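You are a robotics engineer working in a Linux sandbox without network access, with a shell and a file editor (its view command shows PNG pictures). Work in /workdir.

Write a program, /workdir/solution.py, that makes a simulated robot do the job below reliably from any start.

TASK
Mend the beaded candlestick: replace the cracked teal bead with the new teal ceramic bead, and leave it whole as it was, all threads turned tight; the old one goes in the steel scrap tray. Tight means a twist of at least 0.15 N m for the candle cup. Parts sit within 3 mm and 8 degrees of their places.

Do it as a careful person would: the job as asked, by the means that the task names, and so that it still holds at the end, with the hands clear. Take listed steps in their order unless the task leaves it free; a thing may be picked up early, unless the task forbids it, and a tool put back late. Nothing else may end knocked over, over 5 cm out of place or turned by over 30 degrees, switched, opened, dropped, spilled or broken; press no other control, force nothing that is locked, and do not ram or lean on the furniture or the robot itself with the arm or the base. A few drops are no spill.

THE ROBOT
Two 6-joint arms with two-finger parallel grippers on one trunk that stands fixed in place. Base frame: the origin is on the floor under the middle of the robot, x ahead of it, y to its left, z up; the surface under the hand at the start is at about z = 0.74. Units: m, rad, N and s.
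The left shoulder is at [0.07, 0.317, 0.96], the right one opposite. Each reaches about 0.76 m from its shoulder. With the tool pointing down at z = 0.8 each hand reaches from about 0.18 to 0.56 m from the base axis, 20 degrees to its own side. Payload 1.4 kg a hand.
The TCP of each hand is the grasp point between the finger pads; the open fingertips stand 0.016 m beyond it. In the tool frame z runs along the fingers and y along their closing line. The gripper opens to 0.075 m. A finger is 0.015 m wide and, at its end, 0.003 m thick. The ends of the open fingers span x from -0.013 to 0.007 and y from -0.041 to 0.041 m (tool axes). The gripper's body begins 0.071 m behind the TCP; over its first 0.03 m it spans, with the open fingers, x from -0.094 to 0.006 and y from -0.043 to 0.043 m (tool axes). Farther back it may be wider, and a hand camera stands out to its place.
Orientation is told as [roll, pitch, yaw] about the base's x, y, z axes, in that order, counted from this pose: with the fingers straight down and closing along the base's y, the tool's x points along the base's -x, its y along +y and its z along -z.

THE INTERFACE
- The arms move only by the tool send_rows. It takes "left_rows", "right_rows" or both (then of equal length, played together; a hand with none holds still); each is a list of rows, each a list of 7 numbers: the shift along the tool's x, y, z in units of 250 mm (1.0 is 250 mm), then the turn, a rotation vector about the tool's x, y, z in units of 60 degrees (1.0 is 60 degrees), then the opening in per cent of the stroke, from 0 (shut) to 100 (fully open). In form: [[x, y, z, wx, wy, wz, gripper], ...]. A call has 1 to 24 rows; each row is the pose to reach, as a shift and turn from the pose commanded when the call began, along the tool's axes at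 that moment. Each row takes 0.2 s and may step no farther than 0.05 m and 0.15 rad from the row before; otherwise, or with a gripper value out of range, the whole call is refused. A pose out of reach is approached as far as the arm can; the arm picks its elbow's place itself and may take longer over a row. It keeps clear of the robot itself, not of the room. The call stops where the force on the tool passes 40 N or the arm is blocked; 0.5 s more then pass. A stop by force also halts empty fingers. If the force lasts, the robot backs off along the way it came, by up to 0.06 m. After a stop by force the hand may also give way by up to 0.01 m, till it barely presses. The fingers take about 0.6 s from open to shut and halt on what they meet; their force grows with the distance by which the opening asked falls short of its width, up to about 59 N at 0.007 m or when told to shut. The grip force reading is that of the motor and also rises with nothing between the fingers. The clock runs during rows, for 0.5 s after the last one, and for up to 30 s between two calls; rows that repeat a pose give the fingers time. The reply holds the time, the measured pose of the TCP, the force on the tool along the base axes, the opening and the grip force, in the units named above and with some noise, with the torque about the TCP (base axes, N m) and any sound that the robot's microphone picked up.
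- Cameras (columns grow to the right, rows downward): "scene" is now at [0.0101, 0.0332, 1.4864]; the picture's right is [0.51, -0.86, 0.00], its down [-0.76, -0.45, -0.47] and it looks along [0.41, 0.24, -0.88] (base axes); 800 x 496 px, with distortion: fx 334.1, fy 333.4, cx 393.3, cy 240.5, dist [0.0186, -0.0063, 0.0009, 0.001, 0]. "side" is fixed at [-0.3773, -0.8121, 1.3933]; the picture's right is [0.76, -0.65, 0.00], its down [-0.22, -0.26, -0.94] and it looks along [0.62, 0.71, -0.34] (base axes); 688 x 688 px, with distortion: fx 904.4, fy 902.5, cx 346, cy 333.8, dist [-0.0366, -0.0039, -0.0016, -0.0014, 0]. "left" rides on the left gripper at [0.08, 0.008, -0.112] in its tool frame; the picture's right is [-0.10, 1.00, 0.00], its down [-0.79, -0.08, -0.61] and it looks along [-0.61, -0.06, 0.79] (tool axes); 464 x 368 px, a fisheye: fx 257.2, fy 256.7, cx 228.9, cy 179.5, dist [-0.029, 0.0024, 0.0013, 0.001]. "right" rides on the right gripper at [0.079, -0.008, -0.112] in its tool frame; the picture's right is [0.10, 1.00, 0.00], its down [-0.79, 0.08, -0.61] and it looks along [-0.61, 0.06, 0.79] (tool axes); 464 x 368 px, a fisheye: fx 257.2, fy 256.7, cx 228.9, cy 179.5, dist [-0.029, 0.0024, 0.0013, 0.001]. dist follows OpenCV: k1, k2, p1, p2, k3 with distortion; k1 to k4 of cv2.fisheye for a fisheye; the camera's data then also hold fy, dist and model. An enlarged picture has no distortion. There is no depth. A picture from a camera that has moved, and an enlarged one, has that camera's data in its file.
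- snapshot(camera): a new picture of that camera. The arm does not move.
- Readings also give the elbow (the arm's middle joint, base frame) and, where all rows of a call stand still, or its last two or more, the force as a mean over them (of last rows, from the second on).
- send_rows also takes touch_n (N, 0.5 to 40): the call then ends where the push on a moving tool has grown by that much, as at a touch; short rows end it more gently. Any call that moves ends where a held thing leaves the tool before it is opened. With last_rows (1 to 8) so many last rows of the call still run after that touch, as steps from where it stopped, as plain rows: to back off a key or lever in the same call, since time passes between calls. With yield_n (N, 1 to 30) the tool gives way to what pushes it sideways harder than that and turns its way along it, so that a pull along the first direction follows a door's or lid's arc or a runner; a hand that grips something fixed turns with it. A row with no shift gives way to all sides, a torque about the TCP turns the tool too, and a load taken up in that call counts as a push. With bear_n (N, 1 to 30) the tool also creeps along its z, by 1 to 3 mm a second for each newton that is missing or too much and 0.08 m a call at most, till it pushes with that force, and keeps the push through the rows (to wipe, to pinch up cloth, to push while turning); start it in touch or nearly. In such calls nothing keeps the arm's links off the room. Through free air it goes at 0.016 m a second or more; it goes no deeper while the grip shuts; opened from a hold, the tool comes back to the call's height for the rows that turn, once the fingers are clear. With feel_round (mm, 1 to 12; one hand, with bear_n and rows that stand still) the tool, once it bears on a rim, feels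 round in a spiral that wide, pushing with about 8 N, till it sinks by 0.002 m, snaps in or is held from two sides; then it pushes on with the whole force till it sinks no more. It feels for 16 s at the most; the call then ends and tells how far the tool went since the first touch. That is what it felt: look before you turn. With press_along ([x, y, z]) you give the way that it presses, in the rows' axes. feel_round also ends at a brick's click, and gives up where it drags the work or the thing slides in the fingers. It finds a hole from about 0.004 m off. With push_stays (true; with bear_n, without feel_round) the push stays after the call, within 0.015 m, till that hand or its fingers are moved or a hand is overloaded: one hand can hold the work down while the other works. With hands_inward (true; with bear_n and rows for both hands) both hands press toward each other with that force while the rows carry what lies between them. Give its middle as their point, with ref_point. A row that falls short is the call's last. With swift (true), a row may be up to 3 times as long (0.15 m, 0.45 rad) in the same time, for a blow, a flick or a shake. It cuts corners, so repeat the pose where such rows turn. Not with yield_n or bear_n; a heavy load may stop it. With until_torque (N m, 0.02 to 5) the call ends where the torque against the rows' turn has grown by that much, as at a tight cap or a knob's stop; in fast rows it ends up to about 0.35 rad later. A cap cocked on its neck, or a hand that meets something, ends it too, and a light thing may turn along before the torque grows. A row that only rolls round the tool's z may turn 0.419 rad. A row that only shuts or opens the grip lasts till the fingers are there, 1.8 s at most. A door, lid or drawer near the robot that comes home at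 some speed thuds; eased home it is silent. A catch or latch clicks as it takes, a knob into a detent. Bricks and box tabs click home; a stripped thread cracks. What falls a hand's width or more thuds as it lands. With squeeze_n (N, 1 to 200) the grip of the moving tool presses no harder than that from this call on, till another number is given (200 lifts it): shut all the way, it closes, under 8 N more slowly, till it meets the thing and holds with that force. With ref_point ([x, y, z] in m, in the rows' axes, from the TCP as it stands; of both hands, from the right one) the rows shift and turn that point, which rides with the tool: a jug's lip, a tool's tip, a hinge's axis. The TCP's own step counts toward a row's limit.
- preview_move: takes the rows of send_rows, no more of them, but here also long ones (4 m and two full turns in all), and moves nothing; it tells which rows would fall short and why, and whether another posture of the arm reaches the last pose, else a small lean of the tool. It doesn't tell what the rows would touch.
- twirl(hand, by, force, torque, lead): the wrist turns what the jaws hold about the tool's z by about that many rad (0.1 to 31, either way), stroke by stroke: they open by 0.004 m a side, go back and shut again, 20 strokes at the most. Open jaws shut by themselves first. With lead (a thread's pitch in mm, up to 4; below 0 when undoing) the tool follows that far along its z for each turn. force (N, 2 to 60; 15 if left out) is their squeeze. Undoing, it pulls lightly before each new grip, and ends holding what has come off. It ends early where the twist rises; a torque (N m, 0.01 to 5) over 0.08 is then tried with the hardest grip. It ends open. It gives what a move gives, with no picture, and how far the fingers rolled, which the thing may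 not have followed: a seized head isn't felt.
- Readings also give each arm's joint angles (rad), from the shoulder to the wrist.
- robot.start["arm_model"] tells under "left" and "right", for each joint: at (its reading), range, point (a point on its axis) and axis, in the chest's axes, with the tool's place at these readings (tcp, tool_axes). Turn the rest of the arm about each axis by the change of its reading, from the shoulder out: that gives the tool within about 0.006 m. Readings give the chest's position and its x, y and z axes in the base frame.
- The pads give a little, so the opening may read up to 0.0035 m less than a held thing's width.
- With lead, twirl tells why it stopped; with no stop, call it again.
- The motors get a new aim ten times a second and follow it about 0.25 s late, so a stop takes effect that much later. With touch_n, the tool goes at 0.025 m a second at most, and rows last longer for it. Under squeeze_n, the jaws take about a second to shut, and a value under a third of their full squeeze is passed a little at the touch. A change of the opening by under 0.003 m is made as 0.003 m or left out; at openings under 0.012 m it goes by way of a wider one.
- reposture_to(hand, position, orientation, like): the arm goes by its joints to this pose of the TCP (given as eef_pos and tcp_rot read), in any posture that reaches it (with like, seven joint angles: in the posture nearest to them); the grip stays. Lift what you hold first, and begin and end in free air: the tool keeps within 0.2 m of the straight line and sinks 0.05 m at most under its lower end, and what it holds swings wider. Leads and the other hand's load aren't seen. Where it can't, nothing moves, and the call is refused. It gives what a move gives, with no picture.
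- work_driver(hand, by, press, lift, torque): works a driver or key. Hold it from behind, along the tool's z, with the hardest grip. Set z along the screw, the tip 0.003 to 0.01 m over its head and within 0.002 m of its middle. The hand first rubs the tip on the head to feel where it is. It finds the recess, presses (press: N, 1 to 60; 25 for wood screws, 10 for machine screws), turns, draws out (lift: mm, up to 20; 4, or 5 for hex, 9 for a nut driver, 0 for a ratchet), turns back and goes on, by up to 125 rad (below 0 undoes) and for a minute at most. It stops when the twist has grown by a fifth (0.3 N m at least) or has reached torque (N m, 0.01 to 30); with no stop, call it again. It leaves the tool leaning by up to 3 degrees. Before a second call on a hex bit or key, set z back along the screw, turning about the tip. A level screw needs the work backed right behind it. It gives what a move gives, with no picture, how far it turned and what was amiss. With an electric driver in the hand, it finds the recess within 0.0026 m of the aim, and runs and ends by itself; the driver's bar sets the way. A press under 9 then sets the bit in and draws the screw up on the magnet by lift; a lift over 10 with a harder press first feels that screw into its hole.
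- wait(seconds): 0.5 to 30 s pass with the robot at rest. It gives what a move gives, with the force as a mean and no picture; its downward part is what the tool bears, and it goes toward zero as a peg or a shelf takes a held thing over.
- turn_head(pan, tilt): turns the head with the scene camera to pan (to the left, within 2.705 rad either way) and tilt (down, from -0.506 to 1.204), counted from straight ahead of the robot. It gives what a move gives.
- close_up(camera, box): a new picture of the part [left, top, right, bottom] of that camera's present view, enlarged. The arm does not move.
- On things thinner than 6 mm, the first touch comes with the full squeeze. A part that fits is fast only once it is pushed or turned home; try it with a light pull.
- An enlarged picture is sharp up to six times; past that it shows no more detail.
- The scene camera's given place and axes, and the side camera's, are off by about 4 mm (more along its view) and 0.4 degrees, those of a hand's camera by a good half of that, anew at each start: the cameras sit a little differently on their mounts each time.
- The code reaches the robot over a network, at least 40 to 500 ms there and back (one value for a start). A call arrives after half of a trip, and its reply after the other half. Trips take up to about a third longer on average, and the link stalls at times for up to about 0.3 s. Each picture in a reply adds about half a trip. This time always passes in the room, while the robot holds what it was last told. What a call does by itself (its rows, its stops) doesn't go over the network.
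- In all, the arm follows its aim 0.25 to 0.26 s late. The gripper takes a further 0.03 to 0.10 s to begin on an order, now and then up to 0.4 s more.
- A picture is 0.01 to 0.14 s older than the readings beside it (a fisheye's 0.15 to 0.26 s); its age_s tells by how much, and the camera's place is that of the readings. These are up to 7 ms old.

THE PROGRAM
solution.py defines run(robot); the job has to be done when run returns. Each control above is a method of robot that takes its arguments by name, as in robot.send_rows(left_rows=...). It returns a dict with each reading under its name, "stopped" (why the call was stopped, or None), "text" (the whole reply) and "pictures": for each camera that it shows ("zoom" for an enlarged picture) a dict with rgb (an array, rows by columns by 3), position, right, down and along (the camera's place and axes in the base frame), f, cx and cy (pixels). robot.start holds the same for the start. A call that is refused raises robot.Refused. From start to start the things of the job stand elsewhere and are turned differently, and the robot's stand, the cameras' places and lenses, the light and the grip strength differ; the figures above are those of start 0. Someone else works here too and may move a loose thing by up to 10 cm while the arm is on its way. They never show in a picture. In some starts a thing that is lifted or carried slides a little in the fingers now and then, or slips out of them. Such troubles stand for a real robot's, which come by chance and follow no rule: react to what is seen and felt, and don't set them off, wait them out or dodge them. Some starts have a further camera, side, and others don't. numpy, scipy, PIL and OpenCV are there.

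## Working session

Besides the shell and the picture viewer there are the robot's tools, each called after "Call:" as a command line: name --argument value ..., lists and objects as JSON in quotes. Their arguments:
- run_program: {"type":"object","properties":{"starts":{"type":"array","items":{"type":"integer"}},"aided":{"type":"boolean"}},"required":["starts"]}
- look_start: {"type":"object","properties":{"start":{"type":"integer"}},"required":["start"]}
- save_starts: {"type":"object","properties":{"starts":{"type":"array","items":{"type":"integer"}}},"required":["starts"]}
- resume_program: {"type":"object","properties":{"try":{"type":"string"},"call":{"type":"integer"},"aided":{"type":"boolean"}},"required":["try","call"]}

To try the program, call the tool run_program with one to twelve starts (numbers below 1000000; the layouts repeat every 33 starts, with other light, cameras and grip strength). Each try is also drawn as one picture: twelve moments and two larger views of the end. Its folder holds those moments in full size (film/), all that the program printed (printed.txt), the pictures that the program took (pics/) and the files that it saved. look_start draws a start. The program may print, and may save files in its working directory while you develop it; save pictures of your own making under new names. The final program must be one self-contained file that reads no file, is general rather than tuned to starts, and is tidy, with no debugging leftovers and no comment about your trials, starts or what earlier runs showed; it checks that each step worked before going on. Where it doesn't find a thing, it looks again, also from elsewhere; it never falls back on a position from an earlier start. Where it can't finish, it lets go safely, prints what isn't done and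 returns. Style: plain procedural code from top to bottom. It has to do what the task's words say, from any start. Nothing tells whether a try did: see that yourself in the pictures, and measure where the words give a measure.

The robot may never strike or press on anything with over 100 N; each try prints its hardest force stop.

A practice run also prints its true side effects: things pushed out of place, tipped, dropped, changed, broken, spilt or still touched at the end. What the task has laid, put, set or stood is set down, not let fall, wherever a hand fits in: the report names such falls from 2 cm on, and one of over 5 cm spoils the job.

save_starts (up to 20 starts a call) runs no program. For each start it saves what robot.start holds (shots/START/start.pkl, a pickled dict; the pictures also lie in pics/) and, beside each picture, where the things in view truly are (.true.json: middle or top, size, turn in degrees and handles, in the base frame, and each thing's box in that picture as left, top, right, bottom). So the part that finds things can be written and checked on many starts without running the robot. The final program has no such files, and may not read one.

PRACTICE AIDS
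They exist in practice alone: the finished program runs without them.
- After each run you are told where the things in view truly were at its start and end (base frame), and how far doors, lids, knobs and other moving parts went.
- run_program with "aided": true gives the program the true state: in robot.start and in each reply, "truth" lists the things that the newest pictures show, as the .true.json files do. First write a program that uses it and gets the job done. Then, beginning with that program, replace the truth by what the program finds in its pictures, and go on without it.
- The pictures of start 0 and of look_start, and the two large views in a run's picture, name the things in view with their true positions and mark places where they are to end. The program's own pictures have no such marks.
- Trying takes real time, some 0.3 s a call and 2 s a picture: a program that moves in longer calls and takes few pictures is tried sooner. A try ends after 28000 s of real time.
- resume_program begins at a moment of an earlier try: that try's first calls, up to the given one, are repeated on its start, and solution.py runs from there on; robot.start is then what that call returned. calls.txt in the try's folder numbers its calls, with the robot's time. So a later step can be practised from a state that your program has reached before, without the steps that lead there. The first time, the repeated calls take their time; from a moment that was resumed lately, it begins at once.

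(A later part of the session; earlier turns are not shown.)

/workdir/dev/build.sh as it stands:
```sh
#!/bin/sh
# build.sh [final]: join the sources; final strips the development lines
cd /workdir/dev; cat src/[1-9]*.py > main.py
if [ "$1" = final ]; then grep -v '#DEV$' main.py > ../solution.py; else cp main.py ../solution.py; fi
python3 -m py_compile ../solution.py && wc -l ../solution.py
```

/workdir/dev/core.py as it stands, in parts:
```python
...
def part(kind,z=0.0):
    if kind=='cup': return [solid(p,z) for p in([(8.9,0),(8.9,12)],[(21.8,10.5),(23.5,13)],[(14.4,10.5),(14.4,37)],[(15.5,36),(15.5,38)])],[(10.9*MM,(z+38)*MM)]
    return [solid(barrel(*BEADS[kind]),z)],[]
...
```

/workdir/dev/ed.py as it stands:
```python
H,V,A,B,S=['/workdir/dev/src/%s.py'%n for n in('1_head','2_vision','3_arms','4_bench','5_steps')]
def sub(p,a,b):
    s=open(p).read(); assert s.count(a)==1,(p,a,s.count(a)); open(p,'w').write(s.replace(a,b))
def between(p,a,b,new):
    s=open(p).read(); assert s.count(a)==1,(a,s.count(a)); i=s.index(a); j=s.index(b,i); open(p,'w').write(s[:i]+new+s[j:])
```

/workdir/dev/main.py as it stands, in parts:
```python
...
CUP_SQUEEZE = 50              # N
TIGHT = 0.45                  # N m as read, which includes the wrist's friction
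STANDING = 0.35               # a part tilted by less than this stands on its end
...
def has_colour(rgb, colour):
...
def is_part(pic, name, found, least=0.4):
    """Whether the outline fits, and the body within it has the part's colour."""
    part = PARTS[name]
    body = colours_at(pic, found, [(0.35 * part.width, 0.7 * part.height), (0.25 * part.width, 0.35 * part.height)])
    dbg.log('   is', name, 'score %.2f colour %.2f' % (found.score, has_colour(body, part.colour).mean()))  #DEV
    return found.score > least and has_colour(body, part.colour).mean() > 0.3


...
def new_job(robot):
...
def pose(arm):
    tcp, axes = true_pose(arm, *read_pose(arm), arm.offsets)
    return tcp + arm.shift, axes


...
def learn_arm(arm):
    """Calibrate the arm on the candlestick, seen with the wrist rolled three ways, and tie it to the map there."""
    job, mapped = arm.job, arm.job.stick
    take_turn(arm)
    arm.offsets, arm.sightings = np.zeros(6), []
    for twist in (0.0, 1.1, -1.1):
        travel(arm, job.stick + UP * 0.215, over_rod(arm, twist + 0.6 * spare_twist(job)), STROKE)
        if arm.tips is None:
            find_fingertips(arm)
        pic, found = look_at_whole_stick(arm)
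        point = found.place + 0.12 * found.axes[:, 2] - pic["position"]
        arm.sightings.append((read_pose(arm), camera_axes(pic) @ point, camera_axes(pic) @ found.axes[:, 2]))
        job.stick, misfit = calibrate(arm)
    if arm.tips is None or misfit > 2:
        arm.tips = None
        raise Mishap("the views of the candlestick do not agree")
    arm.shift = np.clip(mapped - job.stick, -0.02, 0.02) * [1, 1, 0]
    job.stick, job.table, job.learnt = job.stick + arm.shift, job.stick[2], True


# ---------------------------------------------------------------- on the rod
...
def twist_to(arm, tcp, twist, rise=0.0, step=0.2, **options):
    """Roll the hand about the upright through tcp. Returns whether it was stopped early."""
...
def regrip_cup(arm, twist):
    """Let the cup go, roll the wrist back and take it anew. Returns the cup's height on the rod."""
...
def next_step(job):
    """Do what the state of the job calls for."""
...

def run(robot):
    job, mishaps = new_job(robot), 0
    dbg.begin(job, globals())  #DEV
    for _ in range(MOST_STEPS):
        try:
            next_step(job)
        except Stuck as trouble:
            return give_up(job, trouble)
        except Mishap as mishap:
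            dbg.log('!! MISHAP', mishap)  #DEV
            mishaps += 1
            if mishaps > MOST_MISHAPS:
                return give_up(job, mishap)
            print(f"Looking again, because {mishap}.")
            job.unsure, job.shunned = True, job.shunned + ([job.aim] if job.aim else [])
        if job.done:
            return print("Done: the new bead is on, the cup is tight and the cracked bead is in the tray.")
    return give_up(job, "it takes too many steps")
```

```bash
cd /workdir; grep -a -n -E "==|MISHAP|TRUE candlestick foot" runs/034_start65/log.txt | cut -c1-160; grep -a -B9 -A2 "MISHAP" runs/034_start65/log.txt | grep -a -v -E "TRUE (red|white|blue|brass)" | cut -c1-330
```

```text
4:      TRUE candlestick foot [0.442 0.117 0.817] tilt 0 yaw -64.0
19:== shift stick [445. 116. 740.] [420. 170. 740.]
36:      TRUE candlestick foot [0.419 0.171 0.817] tilt 0 yaw -64.0
54:== take off cup
185:== set cup left [360. 260. 740.] [0.27 0.  ]
194:== take off white
207:== set white left [375.  65. 740.] [-0.64  0.  ]
216:== take off red
229:== set red left [465. 275. 740.] [-0.06  0.  ]
239:== take off spacer
252:== set spacer left [405. 350. 740.] [0.14 0.  ]
261:== take off old
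277:== set old left [ 405. -100.  740.] [-2.41  0.  ]
287:== pick old right [ 405. -100.  740.] [1.33 0.  ] [0. 0. 1.]
307:== set old right [ 483. -203.  742.] [0.23 0.  ]
317:== pick new left [321. 152. 740.] [-2.07  0.  ] [0. 0. 1.]
330:== put on new
358:== pick spacer left [405. 350. 740.] [0.14 0.  ] [0. 0. 1.]
368:== put on spacer
407:== pick red left [465. 275. 740.] [-0.06  0.  ] [0. 0. 1.]
417:== put on red
438:== pick white left [375.  65. 740.] [-0.64  0.  ] [0. 0. 1.]
448:== put on white
475:== pick cup left [360. 260. 740.] [0.27 0.  ] [0. 0. 1.]
485:== put on cup
634:!! MISHAP the hand fell short of its aim
640:!! MISHAP the hand fell short of its aim
643:      TRUE candlestick foot [0.378 0.195 0.817] tilt 0 yaw -143.0
682:== shift stick [378. 191. 740.] [444. 115. 740.]
695:      TRUE candlestick foot [0.444 0.121 0.817] tilt 0 yaw -140.0
      TRUE candle cup [0.418 0.171 0.902] tilt 0 yaw 0.0
   stick [420.5 168.4 739.6] 0.67
   top cup [ -0.16  -0.38 143.34] expected 143.7
   is cup score 0.70 colour 1.00
    #354 t738 l p[421.1 168.9 917.2] e[0.8 0.9 1.2] a0.2 y83 F[ 5 -1  2] Tz0.01 g47.6/0   
    #355 t739 l p[420.  168.7 916.7] e[-1.1 -0.2 -0.5] a0.1 y83 F[2 0 1] Tz-0.02 g28.3/50 {'squeeze_n': 50}  
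screw 12 143.34
    #356 t750 l p[385.4 188.6 914.2] e[-34.6  19.9  -1.9] a9.1 y-52 F[-4  0 21] Tz0.17 g28.3/50 {'until_torque': 0.45, 'bear_n': 20}  
  TEXT ["left joints allow a turn about the tool's z of: [1.571, -2.618]"]
!! MISHAP the hand fell short of its aim
    #357 t751 l p[385.5 189.  914.5] e[ 0.1  0.4 -2.5] a0.2 y-52 F[-5  2 16] Tz0.13 g28.3/50   
    #358 t753 l p[403.7 190.9 911.5] e[18.2  1.9 -3. ] a3.8 y-56 F[ 2  4 14] Tz-0.09 g74.5/0   
  TEXT ["left joints allow a turn about the tool's z of: [1.571, -2.618]"]
    #359 t754 l p[419.7 173.2 937.4] e[ 16.  -17.7 -12.6] a6.8 y-55 F[ 0  0 -2] Tz-0.02 g75.0/0   
  TEXT ["left joints allow a turn about the tool's z of: [1.571, -2.618]"]
!! MISHAP the hand fell short of its aim
    #360 t756 l p[419.3 173.1 950.3] e[-0.4 -0.1  0.3] a0.1 y-54 F[-2  1 -2] Tz0.00 g75.0/0   
    #361 t761 l p[149.4 528.7 998.3] e[-0.6 -1.2 -1.8] a0.4 y0 F[0 1 1] Tz0.01 g75.0/0   
```

```bash
cd /workdir; for s in 957 942; do echo "--- $s"; grep -a -B9 -A0 "MISHAP" runs/034_start$s/log.txt | cut -c1-250; grep -a -E "^spot spacer|TRUE brass spacer hi|== set spacer" runs/034_start$s/log.txt | cut -c1-120; done
```

```text
--- 957
== pick spacer left [480. 260. 739.] [0.7 0. ] [0. 0. 1.]
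    #187 t342 l p[481.  259.3 819.3] e[ 1.  -0.7  2.5] a0.5 y40 F[0 0 1] Tz-0.02 g44.6/0   
   rests spacer [-0.01 -0.01  1.  ] s0.70 h0.27 | [ 0.83  0.56 -0.08] s0.26 h0.43 | [ 0.83  0.56 -0.08] s0.26 h0.43 | [ 0.83  0.55 -0.08] s0.26 h0.43 || up s0.70 h0.27
   is spacer score 0.70 colour 0.83
   at [480.6 261.6 739.5] [-0.01 -0.01  1.  ]
    #189 t344 l p[481.9 261.6 768.6] e[ 1.3 -0.1 -0.4] a0.1 y40 F[0 0 1] Tz0.01 g44.6/0   
      TRUE brass spacer hi [0.432 0.291 0.746] tilt 0 yaw -14.0
   at [480.4 254.1 739.4] [-0.01 -0.    1.  ]
   is spacer score 0.07 colour 0.00
!! MISHAP the spacer part is not where it was
--
   rests spacer [-0. -0.  1.] s0.75 h0.50 | [ 0.5   0.86 -0.11] s0.56 h0.00 | [ 0.51  0.86 -0.06] s0.55 h0.00 | [ 0.5   0.86 -0.09] s0.55 h0.00 || up s0.75 h0.50
   is spacer score 0.75 colour 0.68
spot spacer [432. 295. 739.] 6 [434.7 293.1 739.4]
== pick spacer left [435. 293. 739.] [-1.22 -0.6 ] [0. 0. 1.]
    #201 t366 l p[436.  284.3 819.3] e[-0.9 -2.7  1.1] a0.5 y-70 F[-2  1  1] Tz0.05 g44.6/0   
   rests spacer [ 0. -0.  1.] s0.78 h0.50 | [-0.    0.99 -0.11] s0.29 h0.50 | [ 0.49  0.86 -0.14] s0.26 h0.50 | [0.99 0.06 0.09] s0.26 h0.50 || up s0.78 h0.50
   is spacer score 0.78 colour 0.29
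   rests spacer [ 0. -0.  1.] s0.80 h0.50 | [ 1.   -0.01  0.09] s0.28 h0.50 | [ 1.   -0.01  0.09] s0.28 h0.50 | [ 1.   -0.    0.08] s0.28 h0.50 || up s0.80 h0.50
   is spacer score 0.80 colour 0.29
!! MISHAP the spacer part is not where it was
      TRUE brass spacer hi [0.467 0.384 0.836] tilt 0 yaw -48.0
      TRUE brass spacer hi [0.433 0.366 0.836] tilt 0 yaw -48.0
== set spacer left [480. 260. 739.] [0.7 0. ]
      TRUE brass spacer hi [0.476 0.263 0.808] tilt 1 yaw -18.0
      TRUE brass spacer hi [0.479 0.263 0.746] tilt 0 yaw -17.0
      TRUE brass spacer hi [0.432 0.291 0.746] tilt 0 yaw -14.0
spot spacer [481. 262. 739.] 1 None
spot spacer [432. 295. 739.] 6 [434.7 293.1 739.4]
spot spacer [432. 295. 739.] 6 [434.7 293.1 739.4]
== set spacer left [450. 215. 739.] [-0.21  0.6 ]
      TRUE brass spacer hi [0.448 0.217 0.804] tilt 1 yaw -94.0
      TRUE brass spacer hi [0.455 0.215 0.746] tilt 0 yaw -94.0
      TRUE brass spacer hi [0.433 0.369 0.915] tilt 1 yaw -71.0
      TRUE brass spacer hi [0.433 0.366 0.905] tilt 1 yaw -71.0
      TRUE brass spacer hi [0.434 0.365 0.893] tilt 1 yaw -71.0
      TRUE brass spacer hi [0.434 0.365 0.836] tilt 0 yaw -72.0
      TRUE brass spacer hi [0.467 0.386 0.836] tilt 0 yaw -74.0
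--- 942
   top new [ 0.16 -0.2  59.08] expected 59.0
   is new score 0.80 colour 0.94
== pick spacer left [390. 440. 740.] [0.4 0. ] [0. 0. 1.]
    #188 t376 l p[389.7 439.6 818.7] e[-0.3 -0.4  0.8] a0.2 y23 F[-1 -1  1] Tz-0.02 g44.4/0   
      TRUE brass spacer hi [0.477 0.41  0.746] tilt 0 yaw -68.0
   rests spacer [-0.77  0.61 -0.17] s0.39 h0.22 | [0.37 0.93 0.05] s0.18 h0.50 | [-0.8   0.59 -0.12] s0.27 h0.24 | [-0.82  0.56 -0.08] s0.21 h0.35 || up s0.06 h0.00
   is spacer score 0.39 colour 0.00
   rests spacer [-0.77  0.62 -0.15] s0.40 h0.28 | [-0.77  0.62 -0.15] s0.33 h0.31 | [-0.79  0.6  -0.11] s0.30 h0.28 | [ 0.48  0.88 -0.03] s0.15 h0.37 || up s0.05 h0.01
   is spacer score 0.40 colour 0.00
!! MISHAP the spacer part is not where it was
      TRUE brass spacer hi [0.47  0.242 0.836] tilt 0 yaw -100.0
      TRUE brass spacer hi [0.42  0.262 0.836] tilt 0 yaw -100.0
== set spacer left [390. 440. 740.] [0.4 0. ]
      TRUE brass spacer hi [0.387 0.442 0.809] tilt 0 yaw -69.0
      TRUE brass spacer hi [0.386 0.439 0.746] tilt 0 yaw -69.0
      TRUE brass spacer hi [0.477 0.41  0.746] tilt 0 yaw -68.0
spot spacer [466. 412. 740.] 6 [469.3 412.4 740.3]
      TRUE brass spacer hi [0.413 0.266 0.915] tilt 0 yaw -111.0
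      TRUE brass spacer hi [0.42  0.261 0.905] tilt 0 yaw -111.0
      TRUE brass spacer hi [0.42  0.26  0.889] tilt 1 yaw -111.0
      TRUE brass spacer hi [0.419 0.26  0.836] tilt 0 yaw -112.0
      TRUE brass spacer hi [0.471 0.241 0.836] tilt 0 yaw -113.0
```

```bash
cd /workdir; grep -a -E "^screw|until_torque|tight|bear_n|TRUE (candle cup|candlestick)" runs/034_start65/log.txt | tail -32 | cut -c1-300; echo; for r in runs/034_* runs/029_*; do echo "$r: $(grep -a "until_torque': 0.45" $r/log.txt | sed -E 's/.* (e\[.*\] a[0-9.]+ y-?[0-9]+ F\[.*\] Tz-?[0-9.]+).*bear_n.: 20\} ?(.{0,14}).*/\1 \2/' | tr '\n' '|') $(grep -a '^tight' $r/log.txt| tr '\n' ' ')"; done | cut -c1-330
```

```text
    #306 t637 l p[420.2 168.2 919.8] e[-0.3  0.3  1.3] a0.3 y-123 F[ 5 -2  2] Tz0.06 g28.6/49 {'until_torque': 0.15}  
      TRUE candle cup [0.418 0.171 0.905] tilt 0 yaw 87.0
screw 6 146.52
    #313 t653 l p[420.6 167.7 919.9] e[0.6 0.5 0.8] a0.2 y-123 F[2 0 1] Tz0.01 g28.6/50 {'until_torque': 0.15}  
      TRUE candle cup [0.418 0.171 0.904] tilt 0 yaw -118.0
screw 7 145.94
    #320 t668 l p[420.3 168.4 917.8] e[0.3 0.2 1. ] a0.0 y-123 F[ 4 -1  3] Tz0.05 g28.3/50 {'until_torque': 0.15}  
      TRUE candle cup [0.418 0.171 0.904] tilt 0 yaw 37.0
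screw 8 145.41
    #327 t683 l p[420.7 168.1 918.9] e[0.4 0.3 0.9] a0.1 y-122 F[ 2 -1  4] Tz0.06 g28.0/50 {'until_torque': 0.15}  
      TRUE candle cup [0.418 0.171 0.903] tilt 0 yaw -168.0
screw 9 144.89
    #334 t698 l p[420.7 168.9 917.6] e[0.3 1.1 0.9] a0.2 y-123 F[-4  2 -1] Tz0.05 g28.3/49 {'until_torque': 0.15}  
      TRUE candle cup [0.418 0.171 0.903] tilt 0 yaw -15.0
screw 10 144.29
    #341 t712 l p[420.  168.1 917.6] e[-0.6  0.1  0.6] a0.3 y-123 F[ 3 -3  7] Tz0.07 g28.3/49 {'until_torque': 0.15}  
      TRUE candle cup [0.418 0.171 0.902] tilt 0 yaw 138.0
screw 11 143.69
    #348 t728 l p[419.7 167.7 913.9] e[-0.5 -1.2 -2.4] a0.7 y-53 F[ 3 -1 21] Tz0.11 g28.6/50 {'until_torque': 0.45, 'bear_n': 20}  
    #349 t730 l p[420.  168.1 915.4] e[0.3 0.4 1.5] a0.3 y-53 F[-4  0  4] Tz0.12 g28.6/50 {'bear_n': 1}  
      TRUE candle cup [0.418 0.171 0.902] tilt 0 yaw 0.0
screw 12 143.34
    #356 t750 l p[385.4 188.6 914.2] e[-34.6  19.9  -1.9] a9.1 y-52 F[-4  0 21] Tz0.17 g28.3/50 {'until_torque': 0.45, 'bear_n': 20}  
      TRUE candlestick foot [0.378 0.195 0.817] tilt 0 yaw -143.0
      TRUE candle cup [0.378 0.195 0.902] tilt 0 yaw -125.0
screw 1 143.37
    #372 t781 l p[377.2 188.5 912.2] e[-2.1 -2.1 -1.7] a0.8 y63 F[4 0 3] Tz-0.21 g28.3/47 {'until_torque': 0.45, 'bear_n': 20} stopped in row 6 (left hand): the torque grew by the amount asked; the commanded pose is now the measured one 
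      TRUE candle cup [0.377 0.194 0.902] tilt 0 yaw -132.0
    #379 t792 l p[376.8 190.6 913.5] e[-0.7 -0.3 -1.9] a0.7 y2 F[ 2 -1  4] Tz-0.07 g28.3/48 {'until_torque': 0.4, 'bear_n': 20} stopped in row 7 (left hand): the torque grew by the amount asked; the commanded pose is now the measured one 
tight? 142.79 True turned 0.23
      TRUE candlestick foot [0.444 0.121 0.817] tilt 0 yaw -140.0
      TRUE candle cup [0.444 0.121 0.902] tilt 0 yaw -133.0

runs/034_start41: e[-1.1  0.4 -1.5] a0.8 y-72 F[ 2 -2 20] Tz0.10  |e[-1.1  0.1 -1.6] a0.4 y-72 F[ 2 -2 22] Tz0.07  |e[-2.6 -0.3  0.3] a0.9 y-55 F[-3  4  1] Tz-0.04 stopped in row| tight? 142.93 True turned 0.02 
runs/034_start44: e[-1.2 -0.4 -3. ] a0.5 y-34 F[ 2  0 20] Tz0.00  |e[-0.  -0.1 -2.6] a0.7 y-33 F[ 4 -1 22] Tz0.02  |e[-0.4  0.8 -3. ] a0.1 y-33 F[ 3 -1 21] Tz0.05  |e[-0.1 -0.6 -3.2] a0.5 y-32 F[ 1  1 20] Tz0.24  |e[-1.7 -2.8 -2.4] a0.5 y31 F[3 0 7] Tz-0.06 stopped in row| tight? 143.18 True turned 0.02 
runs/034_start45: e[-0.3 -1.  -2.2] a1.0 y-56 F[ 2 -1 21] Tz0.06  |e[-1.6  1.1 -2.2] a0.5 y-56 F[ 2 -1 21] Tz0.03  |e[-1.1 -1.1 -0.9] a1.3 y-47 F[-3  3  1] Tz0.02 stopped in row| tight? 142.97 True turned 0.02 
runs/034_start47: e[-0.8  0.2 -1.9] a0.7 y-51 F[ 4 -3 20] Tz0.20  |e[-2.4 -0.7 -2.2] a0.4 y24 F[0 1 2] Tz-0.09 stopped in row| tight? 143.08 True turned 0.03 
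runs/034_start49: e[-0.4 -0.2 -3.6] a0.8 y1 F[ 2  1 21] Tz0.05  |e[-0.3 -0.8 -2.8] a0.5 y1 F[ 2  1 22] Tz0.05  |e[-1.  -1.3 -4.2] a0.9 y6 F[-2 -2  2] Tz-0.01 stopped in row| tight? 142.47 True turned 0.11 
runs/034_start52: e[-1.2  0.3 -1.9] a0.6 y-42 F[ 2  0 20] Tz0.01  |e[-0.1 -0.2 -1.9] a0.8 y-42 F[ 2 -1 20] Tz0.03  |e[-1.7 -0.1 -1.7] a1.0 y-36 F[-4  3  2] Tz-0.04 stopped in row| tight? 143.26 True turned 0.02 
runs/034_start65: e[-0.5 -1.2 -2.4] a0.7 y-53 F[ 3 -1 21] Tz0.11  |e[-34.6  19.9  -1.9] a9.1 y-52 F[-4  0 21] Tz0.17  |e[-2.1 -2.1 -1.7] a0.8 y63 F[4 0 3] Tz-0.21 stopped in row| tight? 142.79 True turned 0.23 
runs/034_start934: e[-0.7  0.5 -2.8] a0.6 y-51 F[ 2 -2 20] Tz0.18  |e[-2.  -1.5  0.2] a0.3 y31 F[ 4 -1  6] Tz-0.09 stopped in row| tight? 143.12 True turned 0.28 
runs/034_start942: e[-0.5  0.5 -3.5] a0.7 y-39 F[ 3 -2 22] Tz0.21  |e[-1.2 -1.1 -0.8] a1.0 y48 F[5 1 7] Tz-0.07 stopped in row| tight? 143.02 True turned 0.17 
runs/034_start957: e[-1.6 -1.  -3.5] a0.7 y-24 F[ 4  0 20] Tz0.06  |e[-1.5 -0.  -3.3] a0.5 y-24 F[-1  0 19] Tz0.05  |e[-1.3 -2.2 -0.6] a1.1 y-12 F[-5  0  1] Tz-0.06 stopped in row| tight? 143.33 True turned 0.01 
runs/034_start958: e[-0.8  0.2 -2.8] a0.4 y-47 F[ 3 -3 21] Tz0.03  |e[-0.9  1.6 -3. ] a0.3 y-47 F[ 3 -2 22] Tz0.04  |e[-0.6 -1.1 -1. ] a1.1 y-33 F[-4  2  1] Tz-0.06 stopped in row| tight? 142.76 True turned 0.04 
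runs/034_start978: e[-0.2  0.4 -2.7] a0.5 y-54 F[ 2 -2 23] Tz0.02  |e[-0.3  0.1 -3.1] a0.7 y-54 F[-1  0 20] Tz0.08  |e[-1.5  0.6 -1.1] a0.6 y-35 F[-2  2  2] Tz-0.07 stopped in row| tight? 142.75 True turned 0.05 
runs/029_start43: e[-0.1  0.2 -3.1] a0.4 y-54 F[ 0 -1 21] Tz0.03  |e[-1.4  0.5 -3.2] a0.6 y-54 F[ 0 -1 19] Tz0.08  |e[-1.5 -0.8 -0.5] a0.8 y-32 F[0 1 4] Tz-0.05 stopped in row| tight? 142.86 True turned 0.26 
runs/029_start48: e[-1.1  0.5 -2.9] a0.4 y-54 F[-2  0 20] Tz0.07  |e[-1.2 -0.2 -2.3] a0.7 y-53 F[ 2 -1 21] Tz0.04  |e[-0.4  0.2 -4.9] a0.6 y-51 F[-1 -1 17] Tz0.35  |e[-1.5 -2.6 -0.5] a1.8 y60 F[2 0 4] Tz-0.05 stopped in row| tight? 142.79 True turned 0.02 
runs/029_start50: e[ 0.3  0.1 -2.5] a0.9 y-42 F[ 2 -1 20] Tz0.05  |e[ 0.4 -0.7 -2.4] a1.1 y-42 F[ 5 -1 22] Tz0.10  |e[-2.7  1.3 -1.7] a0.8 y-30 F[0 1 1] Tz-0.06 stopped in row| tight? 142.90 True turned 0.01 
runs/029_start52: e[-0.5  0.1 -2.4] a0.5 y-42 F[ 3 -2 20] Tz0.07  |e[-1.3  0.2 -2.4] a0.6 y-43 F[ 2 -1 20] Tz0.08  |e[-1.9  0.4 -2.2] a0.8 y-38 F[1 0 2] Tz-0.09 stopped in row| tight? 143.20 True turned 0.06 
runs/029_start53: e[-1.1  0.2 -2.5] a0.4 y-45 F[ 3  0 23] Tz0.04  |e[-0.4 -0.5 -2.9] a0.7 y-45 F[ 4 -2 22] Tz0.06  |e[-0.  -1.2 -0.6] a1.0 y-36 F[3 0 4] Tz-0.05 stopped in row| tight? 142.75 True turned 0.03 
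runs/029_start54: e[-0.3 -0.7 -2.8] a1.0 y-54 F[-2  0 19] Tz0.02  |e[-0.9  0.8 -2.5] a0.6 y-54 F[ 2 -1 21] Tz0.04  |e[-1.3 -0.3 -1.5] a1.2 y-45 F[-2  3  3] Tz-0.04 stopped in row| tight? 143.00 True turned 0.02 
runs/029_start55: e[-0.6  1.3 -2.5] a0.2 y-60 F[ 1 -2 20] Tz0.05  |e[-1.6  0.8 -1.9] a0.4 y-60 F[ 4 -3 21] Tz0.09  |e[-1.5  0.6 -5.6] a0.6 y-58 F[ 2 -2 22] Tz0.46  |e[-2.  -1.5 -1.8] a1.7 y53 F[ 4 -1  5] Tz-0.08 stopped in row| tight? 142.83 True turned 0.26 
runs/029_start57: e[ 0.4  1.3 -4.1] a0.8 y-40 F[ 2  0 22] Tz0.04  |e[ 1.1  1.  -4.1] a0.4 y-40 F[ 3 -1 22] Tz0.12  |e[-1.4  0.6 -2.2] a0.6 y-26 F[-2  1  2] Tz-0.05 stopped in row| tight? 143.07 True turned 0.03 
runs/029_start59: e[-1.8  0.9 -2.4] a0.6 y-38 F[ 4  0 22] Tz0.03  |e[-1.6 -0.1 -2.7] a0.9 y-38 F[ 3 -1 22] Tz0.04  |e[-0.6 -1.  -2. ] a1.0 y-37 F[ 5 -1 22] Tz0.11  |e[-3.3 -1.3 -3.2] a0.8 y7 F[1 0 4] Tz-0.10 stopped in row| tight? 143.34 True turned 0.48 
runs/029_start62: e[-0.7 -0.5 -2.4] a1.1 y-38 F[ 1  0 21] Tz0.08  |e[-0.9 -0.3 -2.6] a0.9 y-38 F[ 5  0 20] Tz0.07  |e[-1.5 -1.  -1. ] a1.1 y-22 F[-5  1 -1] Tz-0.05 stopped in row| tight? 143.16 True turned 0.02 
runs/029_start64: e[-0.   0.  -2.6] a0.8 y-44 F[ 4 -2 21] Tz0.16  |e[-2.6 -1.2 -1.9] a0.6 y28 F[5 0 6] Tz-0.12 stopped in row| tight? 143.17 True turned 0.03 
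runs/029_start65:  
```

```bash
cd /workdir/dev; cp main.py /tmp/main_keep.py; python3 - <<'E'
s=open('/workdir/dev/main.py').read()
s=s[:s.index('def run(robot):')]+'''def run(robot):
    job = new_job(robot)
    while not job.learnt: next_step(job)
    arm = job.worker; out=[]
    def yaws():
        t={x['name']:x['yaw'] for x in job.now['truth'] if 'yaw' in x}
        return t.get('candlestick foot',np.nan), t.get('candle cup',np.nan)
    try:
        regrip_cup(arm, -0.5); twist_to(arm, pose(arm)[0], 0.5, 0.0, bear_n=15)
        regrip_cup(arm, 1.0); f0,c0=yaws()
        for T in (0.15,0.25,0.35,0.45,0.55,0.65,0.8):
            st=twist_to(arm, pose(arm)[0], -0.6 if T<0.2 else 0.1, 0.0, 0.1, until_torque=T, bear_n=20)
            regrip_cup(arm, 1.0); f,c=yaws()
            out.append('%.2f:%s c%d f%d'%(T,'S' if st else '-',(c-f-c0+f0+180)%360-180,(f-f0+180)%360-180))
            if abs((f-f0+180)%360-180)>8: break
    except Mishap as m: out.append(str(m))
    print('rel0 %d'%((c0-f0+180)%360-180),' | '.join(out))
'''
open('/workdir/solution.py','w').write(s)
E
```

```text
(no output)
```

Call:
run_program --starts '[65,52,958,45,47,49,1,2]' --aided true

```text
start 65: the program ran to its end; ended at 158 s after 84 calls; force stops 0; side effects: w stick cup is still touched; picture: runs/035_start65/film.png
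truly, at the start (base frame, m): candlestick foot middle [0.442, 0.117, 0.817], turned -64.0 degrees; blue ceramic bead middle [0.442, 0.117, 0.774], turned -64.0 degrees; brass spacer middle [0.442, 0.117, 0.793], turned -64.0 degrees; teal ceramic bead middle [0.32, 0.155, 0.755], turned -135.0 degrees; brass spacer middle [0.442, 0.117, 0.836], turned -64.0 degrees; red melon bead middle [0.442, 0.117, 0.853], turned -64.0 degrees; white ceramic bead middle [0.442, 0.117, 0.874], turned -64.0 degrees; candle cup middle [0.442, 0.117, 0.902], turned -64.0 degrees; cracked teal bead middle [0.442, 0.117, 0.814], turned -64.0 degrees; w scrap tray top [0.49, -0.2, 0.744], turned -90.0 degrees; steel scrap tray middle [0.49, -0.2, 0.75], turned -90.0 degrees; leaflet middle [0.683, 0.167, 0.873], turned -86.0 degrees
truly, at the end (base frame, m): candlestick foot middle [0.408, 0.168, 0.817], turned -80.0 degrees; blue ceramic bead middle [0.408, 0.168, 0.774], turned -80.0 degrees; brass spacer middle [0.408, 0.168, 0.793], turned -81.0 degrees; teal ceramic bead middle [0.32, 0.155, 0.755], turned -135.0 degrees; brass spacer middle [0.408, 0.168, 0.836], turned -81.0 degrees; red melon bead middle [0.408, 0.168, 0.853], turned -82.0 degrees; white ceramic bead middle [0.408, 0.168, 0.874], turned -82.0 degrees; candle cup middle [0.408, 0.168, 0.902], turned 171.0 degrees; cracked teal bead middle [0.408, 0.168, 0.814], turned -81.0 degrees; w scrap tray top [0.49, -0.2, 0.744], turned -90.0 degrees; leaflet middle [0.683, 0.167, 0.873], turned -86.0 degrees; steel scrap tray middle [0.49, -0.2, 0.75], turned -90.0 degrees
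rel0 57 0.15:S c-84 f0 | 0.25:S c-110 f0 | 0.35:S c-121 f0 | 0.45:S c-136 f0 | 0.55:S c-150 f-2 | 0.65:S c-166 f-16

start 52: the program ran to its end; ended at 116 s after 76 calls; force stops 0; side effects: w stick cup is still touched; picture: runs/035_start52/film.png
truly, at the start (base frame, m): candlestick foot middle [0.411, 0.251, 0.817], turned -39.0 degrees; blue ceramic bead middle [0.411, 0.251, 0.774], turned -39.0 degrees; brass spacer middle [0.411, 0.251, 0.793], turned -39.0 degrees; teal ceramic bead middle [0.257, 0.333, 0.755], turned 47.0 degrees; brass spacer middle [0.411, 0.251, 0.836], turned -39.0 degrees; red melon bead middle [0.411, 0.251, 0.853], turned -39.0 degrees; white ceramic bead middle [0.411, 0.251, 0.874], turned -39.0 degrees; candle cup middle [0.411, 0.251, 0.902], turned -39.0 degrees; cracked teal bead middle [0.411, 0.251, 0.814], turned -39.0 degrees; w scrap tray top [0.44, -0.05, 0.744], turned -90.0 degrees; steel scrap tray middle [0.44, -0.05, 0.75], turned -90.0 degrees; leaflet middle [0.639, 0.072, 0.873], turned -82.0 degrees; pack of steel rods middle [0.825, -0.23, 0.77], turned -87.0 degrees
truly, at the end (base frame, m): candlestick foot middle [0.4, 0.243, 0.817], turned -57.0 degrees; blue ceramic bead middle [0.4, 0.243, 0.774], turned -58.0 degrees; brass spacer middle [0.4, 0.243, 0.793], turned -58.0 degrees; teal ceramic bead middle [0.257, 0.333, 0.755], turned 47.0 degrees; brass spacer middle [0.4, 0.243, 0.836], turned -59.0 degrees; red melon bead middle [0.4, 0.243, 0.853], turned -59.0 degrees; white ceramic bead middle [0.4, 0.243, 0.874], turned -60.0 degrees; candle cup middle [0.4, 0.243, 0.902], turned -178.0 degrees; cracked teal bead middle [0.4, 0.243, 0.814], turned -59.0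 degrees; w scrap tray top [0.44, -0.05, 0.744], turned -90.0 degrees; leaflet middle [0.639, 0.072, 0.873], turned -82.0 degrees; steel scrap tray middle [0.44, -0.05, 0.75], turned -90.0 degrees
rel0 56 0.15:S c-89 f-1 | 0.25:S c-102 f-1 | 0.35:S c-117 f-2 | 0.45:S c-131 f-2 | 0.55:S c-146 f-4 | 0.65:S c-159 f-6 | 0.80:S c-177 f-18

start 958: the program ran to its end; ended at 124 s after 77 calls; force stops 0; side effects: w stick cup is still touched; picture: runs/035_start958/film.png
truly, at the start (base frame, m): candlestick foot middle [0.382, 0.231, 0.817], turned -13.0 degrees; blue ceramic bead middle [0.382, 0.231, 0.774], turned -13.0 degrees; brass spacer middle [0.382, 0.231, 0.793], turned -13.0 degrees; teal ceramic bead middle [0.53, 0.34, 0.755], turned -110.0 degrees; brass spacer middle [0.382, 0.231, 0.836], turned -13.0 degrees; red melon bead middle [0.382, 0.231, 0.853], turned -13.0 degrees; white ceramic bead middle [0.382, 0.231, 0.874], turned -13.0 degrees; candle cup middle [0.382, 0.231, 0.902], turned -13.0 degrees; cracked teal bead middle [0.382, 0.231, 0.814], turned -13.0 degrees; w scrap tray top [0.49, 0.0, 0.744], turned -90.0 degrees; steel scrap tray middle [0.49, 0.0, 0.75], turned -90.0 degrees
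truly, at the end (base frame, m): candlestick foot middle [0.382, 0.23, 0.817], turned -16.0 degrees; blue ceramic bead middle [0.382, 0.23, 0.774], turned -17.0 degrees; brass spacer middle [0.382, 0.23, 0.793], turned -17.0 degrees; teal ceramic bead middle [0.53, 0.34, 0.755], turned -110.0 degrees; brass spacer middle [0.382, 0.23, 0.836], turned -18.0 degrees; red melon bead middle [0.382, 0.23, 0.853], turned -18.0 degrees; white ceramic bead middle [0.382, 0.23, 0.874], turned -18.0 degrees; candle cup middle [0.382, 0.23, 0.902], turned -136.0 degrees; cracked teal bead middle [0.382, 0.23, 0.814], turned -17.0 degrees; w scrap tray top [0.49, 0.0, 0.744], turned -90.0 degrees; steel scrap tray middle [0.49, 0.0, 0.75], turned -90.0 degrees; leaflet middle [0.759, 0.291, 0.873], turned -73.0 degrees
rel0 56 0.15:S c-82 f0 | 0.25:S c-103 f0 | 0.35:S c-122 f0 | 0.45:S c-134 f-1 | 0.55:S c-146 f-1 | 0.65:S c-160 f-1 | 0.80:- c-176 f-3

start 45: the program ran to its end; ended at 121 s after 78 calls; force stops 0; side effects: w stick cup is still touched; picture: runs/035_start45/film.png
truly, at the start (base frame, m): candlestick foot middle [0.411, 0.155, 0.817], turned -125.0 degrees; blue ceramic bead middle [0.411, 0.155, 0.774], turned -125.0 degrees; brass spacer middle [0.411, 0.155, 0.793], turned -125.0 degrees; teal ceramic bead middle [0.271, 0.185, 0.755], turned 33.0 degrees; brass spacer middle [0.411, 0.155, 0.836], turned -125.0 degrees; red melon bead middle [0.411, 0.155, 0.853], turned -125.0 degrees; white ceramic bead middle [0.411, 0.155, 0.874], turned -125.0 degrees; candle cup middle [0.411, 0.155, 0.902], turned -125.0 degrees; cracked teal bead middle [0.411, 0.155, 0.814], turned -125.0 degrees; w scrap tray top [0.44, -0.15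, 0.744], turned -90.0 degrees; steel scrap tray middle [0.44, -0.15, 0.75], turned -90.0 degrees; leaflet middle [0.625, 0.213, 0.873], turned -98.0 degrees
truly, at the end (base frame, m): candlestick foot middle [0.402, 0.153, 0.817], turned -142.0 degrees; blue ceramic bead middle [0.402, 0.153, 0.774], turned -142.0 degrees; brass spacer middle [0.402, 0.153, 0.793], turned -143.0 degrees; teal ceramic bead middle [0.271, 0.185, 0.755], turned 33.0 degrees; brass spacer middle [0.402, 0.153, 0.836], turned -143.0 degrees; red melon bead middle [0.402, 0.153, 0.853], turned -144.0 degrees; white ceramic bead middle [0.402, 0.153, 0.874], turned -144.0 degrees; candle cup middle [0.402, 0.153, 0.902], turned 97.0 degrees; cracked teal bead middle [0.402, 0.153, 0.814], turned -143.0 degrees; w scrap tray top [0.44, -0.15, 0.744], turned -90.0 degrees; leaflet middle [0.625, 0.213, 0.873], turned -98.0 degrees; steel scrap tray middle [0.44, -0.15, 0.75], turned -90.0 degrees
rel0 57 0.15:S c-90 f0 | 0.25:S c-104 f-5 | 0.35:S c-120 f-5 | 0.45:S c-133 f-6 | 0.55:S c-148 f-6 | 0.65:S c-161 f-7 | 0.80:- c-178 f-17

start 47: the program ran to its end; ended at 131 s after 77 calls; force stops 0; side effects: w stick cup is still touched; picture: runs/035_start47/film.png
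truly, at the start (base frame, m): candlestick foot middle [0.355, 0.206, 0.817], turned -133.0 degrees; blue ceramic bead middle [0.355, 0.206, 0.774], turned -133.0 degrees; brass spacer middle [0.355, 0.206, 0.793], turned -133.0 degrees; teal ceramic bead middle [0.563, 0.272, 0.755], turned -18.0 degrees; brass spacer middle [0.355, 0.206, 0.836], turned -133.0 degrees; red melon bead middle [0.355, 0.206, 0.853], turned -133.0 degrees; white ceramic bead middle [0.355, 0.206, 0.874], turned -133.0 degrees; candle cup middle [0.355, 0.206, 0.902], turned -133.0 degrees; cracked teal bead middle [0.355, 0.206, 0.814], turned -133.0 degrees; w scrap tray top [0.46, 0.003, 0.744], turned -178.0 degrees; steel scrap tray middle [0.46, 0.003, 0.75], turned -178.0 degrees
truly, at the end (base frame, m): candlestick foot middle [0.353, 0.206, 0.817], turned -139.0 degrees; blue ceramic bead middle [0.353, 0.206, 0.774], turned -140.0 degrees; brass spacer middle [0.353, 0.206, 0.793], turned -140.0 degrees; teal ceramic bead middle [0.563, 0.272, 0.755], turned -18.0 degrees; brass spacer middle [0.353, 0.206, 0.836], turned -141.0 degrees; red melon bead middle [0.353, 0.206, 0.853], turned -141.0 degrees; white ceramic bead middle [0.353, 0.206, 0.874], turned -142.0 degrees; candle cup middle [0.353, 0.206, 0.902], turned 102.0 degrees; cracked teal bead middle [0.353, 0.206, 0.814], turned -141.0 degrees; w scrap tray top [0.46, 0.003, 0.744], turned -178.0 degrees; steel scrap tray middle [0.46, 0.003, 0.75], turned -178.0 degrees; leaflet middle [0.734, 0.088, 0.873], turned -83.0 degrees
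rel0 57 0.15:S c-87 f0 | 0.25:S c-102 f0 | 0.35:S c-123 f0 | 0.45:S c-133 f-1 | 0.55:S c-147 f-3 | 0.65:S c-167 f-4 | 0.80:- c-176 f-6

start 49: the program ran to its end; ended at 144 s after 77 calls; force stops 0; side effects: w stick cup is still touched; picture: runs/035_start49/film.png
truly, at the start (base frame, m): candlestick foot middle [0.357, -0.089, 0.817], turned -119.0 degrees; blue ceramic bead middle [0.357, -0.089, 0.774], turned -119.0 degrees; brass spacer middle [0.357, -0.089, 0.793], turned -119.0 degrees; teal ceramic bead middle [0.441, 0.03, 0.755], turned 21.0 degrees; brass spacer middle [0.357, -0.089, 0.836], turned -119.0 degrees; red melon bead middle [0.357, -0.089, 0.853], turned -119.0 degrees; white ceramic bead middle [0.357, -0.089, 0.874], turned -119.0 degrees; candle cup middle [0.357, -0.089, 0.902], turned -119.0 degrees; cracked teal bead middle [0.357, -0.089, 0.814], turned -119.0 degrees; w scrap tray top [0.276, -0.346, 0.744], turned -135.0 degrees; steel scrap tray middle [0.276, -0.346, 0.75], turned -135.0 degrees; leaflet middle [0.601, -0.23, 0.873], turned -146.0 degrees
truly, at the end (base frame, m): candlestick foot middle [0.356, -0.091, 0.817], turned -122.0 degrees; blue ceramic bead middle [0.356, -0.091, 0.774], turned -123.0 degrees; brass spacer middle [0.356, -0.091, 0.793], turned -123.0 degrees; teal ceramic bead middle [0.441, 0.03, 0.755], turned 21.0 degrees; brass spacer middle [0.356, -0.091, 0.836], turned -123.0 degrees; red melon bead middle [0.356, -0.091, 0.853], turned -124.0 degrees; white ceramic bead middle [0.356, -0.091, 0.874], turned -124.0 degrees; candle cup middle [0.356, -0.09, 0.902], turned 124.0 degrees; cracked teal bead middle [0.356, -0.091, 0.814], turned -123.0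 degrees; w scrap tray top [0.276, -0.346, 0.744], turned -135.0 degrees; leaflet middle [0.601, -0.23, 0.873], turned -146.0 degrees; steel scrap tray middle [0.276, -0.346, 0.75], turned -135.0 degrees
rel0 56 0.15:S c-82 f0 | 0.25:S c-105 f0 | 0.35:S c-121 f0 | 0.45:S c-137 f0 | 0.55:S c-150 f0 | 0.65:S c-163 f-1 | 0.80:- c-170 f-3

start 1: the program ran to its end; ended at 113 s after 77 calls; force stops 0; side effects: w stick cup is still touched; picture: runs/035_start1/film.png
truly, at the start (base frame, m): candlestick foot middle [0.382, 0.231, 0.817], turned -13.0 degrees; blue ceramic bead middle [0.382, 0.231, 0.774], turned -13.0 degrees; brass spacer middle [0.382, 0.231, 0.793], turned -13.0 degrees; teal ceramic bead middle [0.53, 0.34, 0.755], turned -110.0 degrees; brass spacer middle [0.382, 0.231, 0.836], turned -13.0 degrees; red melon bead middle [0.382, 0.231, 0.853], turned -13.0 degrees; white ceramic bead middle [0.382, 0.231, 0.874], turned -13.0 degrees; candle cup middle [0.382, 0.231, 0.902], turned -13.0 degrees; cracked teal bead middle [0.382, 0.231, 0.814], turned -13.0 degrees; w scrap tray top [0.49, 0.0, 0.744], turned -90.0 degrees; steel scrap tray middle [0.49, 0.0, 0.75], turned -90.0 degrees
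truly, at the end (base frame, m): candlestick foot middle [0.381, 0.23, 0.817], turned -19.0 degrees; blue ceramic bead middle [0.381, 0.23, 0.774], turned -19.0 degrees; brass spacer middle [0.381, 0.23, 0.793], turned -19.0 degrees; teal ceramic bead middle [0.53, 0.34, 0.755], turned -110.0 degrees; brass spacer middle [0.381, 0.23, 0.836], turned -20.0 degrees; red melon bead middle [0.381, 0.23, 0.853], turned -20.0 degrees; white ceramic bead middle [0.381, 0.23, 0.874], turned -21.0 degrees; candle cup middle [0.381, 0.23, 0.902], turned -140.0 degrees; cracked teal bead middle [0.381, 0.23, 0.814], turned -20.0 degrees; w scrap tray top [0.49, 0.0, 0.744], turned -90.0 degrees; steel scrap tray middle [0.49, 0.0, 0.75], turned -90.0 degrees; leaflet middle [0.759, 0.291, 0.873], turned -73.0 degrees
rel0 56 0.15:S c-84 f0 | 0.25:S c-104 f-1 | 0.35:S c-119 f-1 | 0.45:S c-134 f-1 | 0.55:S c-149 f-1 | 0.65:S c-161 f-1 | 0.80:- c-177 f-6

start 2: the program ran to its end; ended at 114 s after 77 calls; force stops 0; side effects: w stick cup is still touched; picture: runs/035_start2/film.png
truly, at the start (base frame, m): candlestick foot middle [0.41, 0.248, 0.817], turned -114.0 degrees; blue ceramic bead middle [0.41, 0.248, 0.774], turned -114.0 degrees; brass spacer middle [0.41, 0.248, 0.793], turned -114.0 degrees; teal ceramic bead middle [0.45, 0.106, 0.755], turned -110.0 degrees; brass spacer middle [0.41, 0.248, 0.836], turned -114.0 degrees; red melon bead middle [0.41, 0.248, 0.853], turned -114.0 degrees; white ceramic bead middle [0.41, 0.248, 0.874], turned -114.0 degrees; candle cup middle [0.41, 0.248, 0.902], turned -114.0 degrees; cracked teal bead middle [0.41, 0.248, 0.814], turned -114.0 degrees; w scrap tray top [0.54, -0.1, 0.744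], turned -90.0 degrees; steel scrap tray middle [0.54, -0.1, 0.75], turned -90.0 degrees
truly, at the end (base frame, m): candlestick foot middle [0.403, 0.242, 0.817], turned -131.0 degrees; blue ceramic bead middle [0.403, 0.242, 0.774], turned -131.0 degrees; brass spacer middle [0.403, 0.242, 0.793], turned -131.0 degrees; teal ceramic bead middle [0.45, 0.106, 0.755], turned -110.0 degrees; brass spacer middle [0.403, 0.242, 0.836], turned -132.0 degrees; red melon bead middle [0.403, 0.242, 0.853], turned -133.0 degrees; white ceramic bead middle [0.403, 0.242, 0.874], turned -133.0 degrees; candle cup middle [0.403, 0.242, 0.902], turned 106.0 degrees; cracked teal bead middle [0.403, 0.242, 0.814], turned -132.0 degrees; w scrap tray top [0.54, -0.1, 0.744], turned -90.0 degrees; leaflet middle [0.686, 0.282, 0.873], turned -83.0 degrees; steel scrap tray middle [0.54, -0.1, 0.75], turned -90.0 degrees
rel0 57 0.15:S c-85 f0 | 0.25:S c-106 f0 | 0.35:S c-120 f0 | 0.45:S c-133 f-2 | 0.55:S c-147 f-4 | 0.65:S c-163 f-8 | 0.80:- c-180 f-17
```

```bash
cd /workdir; python3 - <<'E'
import glob,re,collections,numpy as np
D=collections.defaultdict(list)
for f in glob.glob('runs/0[23][0-9]_*/log.txt'):
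    for l in open(f,errors='ignore'):
        m=re.match(r'\s+is (\w+) score ([\d.]+) colour ([\d.]+)',l)
        if m: D[m[1]].append((float(m[2]),float(m[3]),f.split('/')[1]))
for k,v in D.items():
    a=np.array([x[:2] for x in v]); g=a[a[:,0]>=0.6]
    print(k,len(a),len(g),'hist colour (score>=.6):',np.histogram(g[:,1],[0,.01,.1,.2,.3,.4,.5,.7,1.01])[0], '| .4-.6:',np.histogram(a[(a[:,0]>.4)&(a[:,0]<.6),1],[0,.01,.1,.2,.3,.4,.5,.7,1.01])[0])
    print('    ',[(x) for x in v if x[0]>=.6 and x[1]<.4][:12])
E
```

```text
new 499 471 hist colour (score>=.6): [  0   0   0   0   0   0   0 471] | .4-.6: [ 0  0  0  0  0  0  0 19]
     []
cup 2047 1663 hist colour (score>=.6): [   0    0    0    0    0    0    1 1662] | .4-.6: [  2   0   0   0   0   0   0 137]
     []
white 611 463 hist colour (score>=.6): [  0   0   0   0   0   0   9 454] | .4-.6: [ 0  1  0  0  0  2  3 49]
     []
red 513 448 hist colour (score>=.6): [  0   0   0   0   0   0   1 447] | .4-.6: [ 0  0  0  0  0  0  5 56]
     []
spacer 648 396 hist colour (score>=.6): [  0   0   0   2   2   3  26 363] | .4-.6: [10  5  0  0  0  0  1 97]
     [(0.84, 0.35, '028_start8'), (0.83, 0.36, '028_start8'), (0.78, 0.29, '034_start957'), (0.8, 0.29, '034_start957')]
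old 551 373 hist colour (score>=.6): [  0   0   0   0   0   0   0 373] | .4-.6: [  0   0   0   0   0   0   0 140]
     []
```

```bash
cd /workdir/dev; cat > /tmp/e2.py <<'E'
import sys; sys.path.insert(0,'/workdir/dev')
from ed import *
sub(V,'''    """Whether the outline fits, and the body within it has the part's colour."""''','''    """Whether the outline fits, and the body has the part's colour. With a clear outline, most of it may be glare."""''')
sub(V,"has_colour(body, part.colour).mean() > 0.3\n","has_colour(body, part.colour).mean() > np.clip(0.75 - found.score, 0.1, 0.3)\n")
sub(H,"TIGHT = 0.45                  # N m as read, which includes the wrist's friction","TIGHT = 0.33                  # N m: twice what is asked, and less than turns the foot on the bench")
sub(S,'''    job.stick, job.table, job.learnt = job.stick + arm.shift, job.stick[2], True
''','''    job.stick, job.table, job.learnt = job.stick + arm.shift, job.stick[2], True
    job.home = job.stick if job.home is None else job.home
''')
E
python3 /tmp/e2.py; sh build.sh; grep -n "job.home" src/*.py
```

```text
1629 ../solution.py
src/5_steps.py:191:    job.home = job.stick if job.home is None else job.home
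src/5_steps.py:241:    job.home = job.stick if job.home is None else job.home
src/5_steps.py:488:    if not job.learnt and job.home is None:
src/5_steps.py:514:    elif job.home is not None:
src/5_steps.py:515:        if apart(job.stick, job.home) > 0.015:
src/5_steps.py:516:            shift_stick(arm, np.r_[job.home[:2], job.table])
src/5_steps.py:517:        job.home = None
```

```bash
cd /workdir/dev; sh build.sh final; cd ..; awk 'length>120{print FILENAME":"FNR": "length" "$0}' solution.py; python3 -m pyflakes solution.py 2>/dev/null; grep -n -E "dbg|open\(|DEV" solution.py; python3 - <<'E'
import ast,re
src=open('/workdir/solution.py').read(); t=ast.parse(src)
names=[n.name for n in t.body if isinstance(n,(ast.FunctionDef,ast.ClassDef))]+[x.id for n in t.body if isinstance(n,ast.Assign) for x in n.targets if isinstance(x,ast.Name)]
print('unused:',[n for n in names if len(re.findall(r'\b'+n+r'\b',src))<2])
E
```

```text
1597 ../solution.py
unused: []
```

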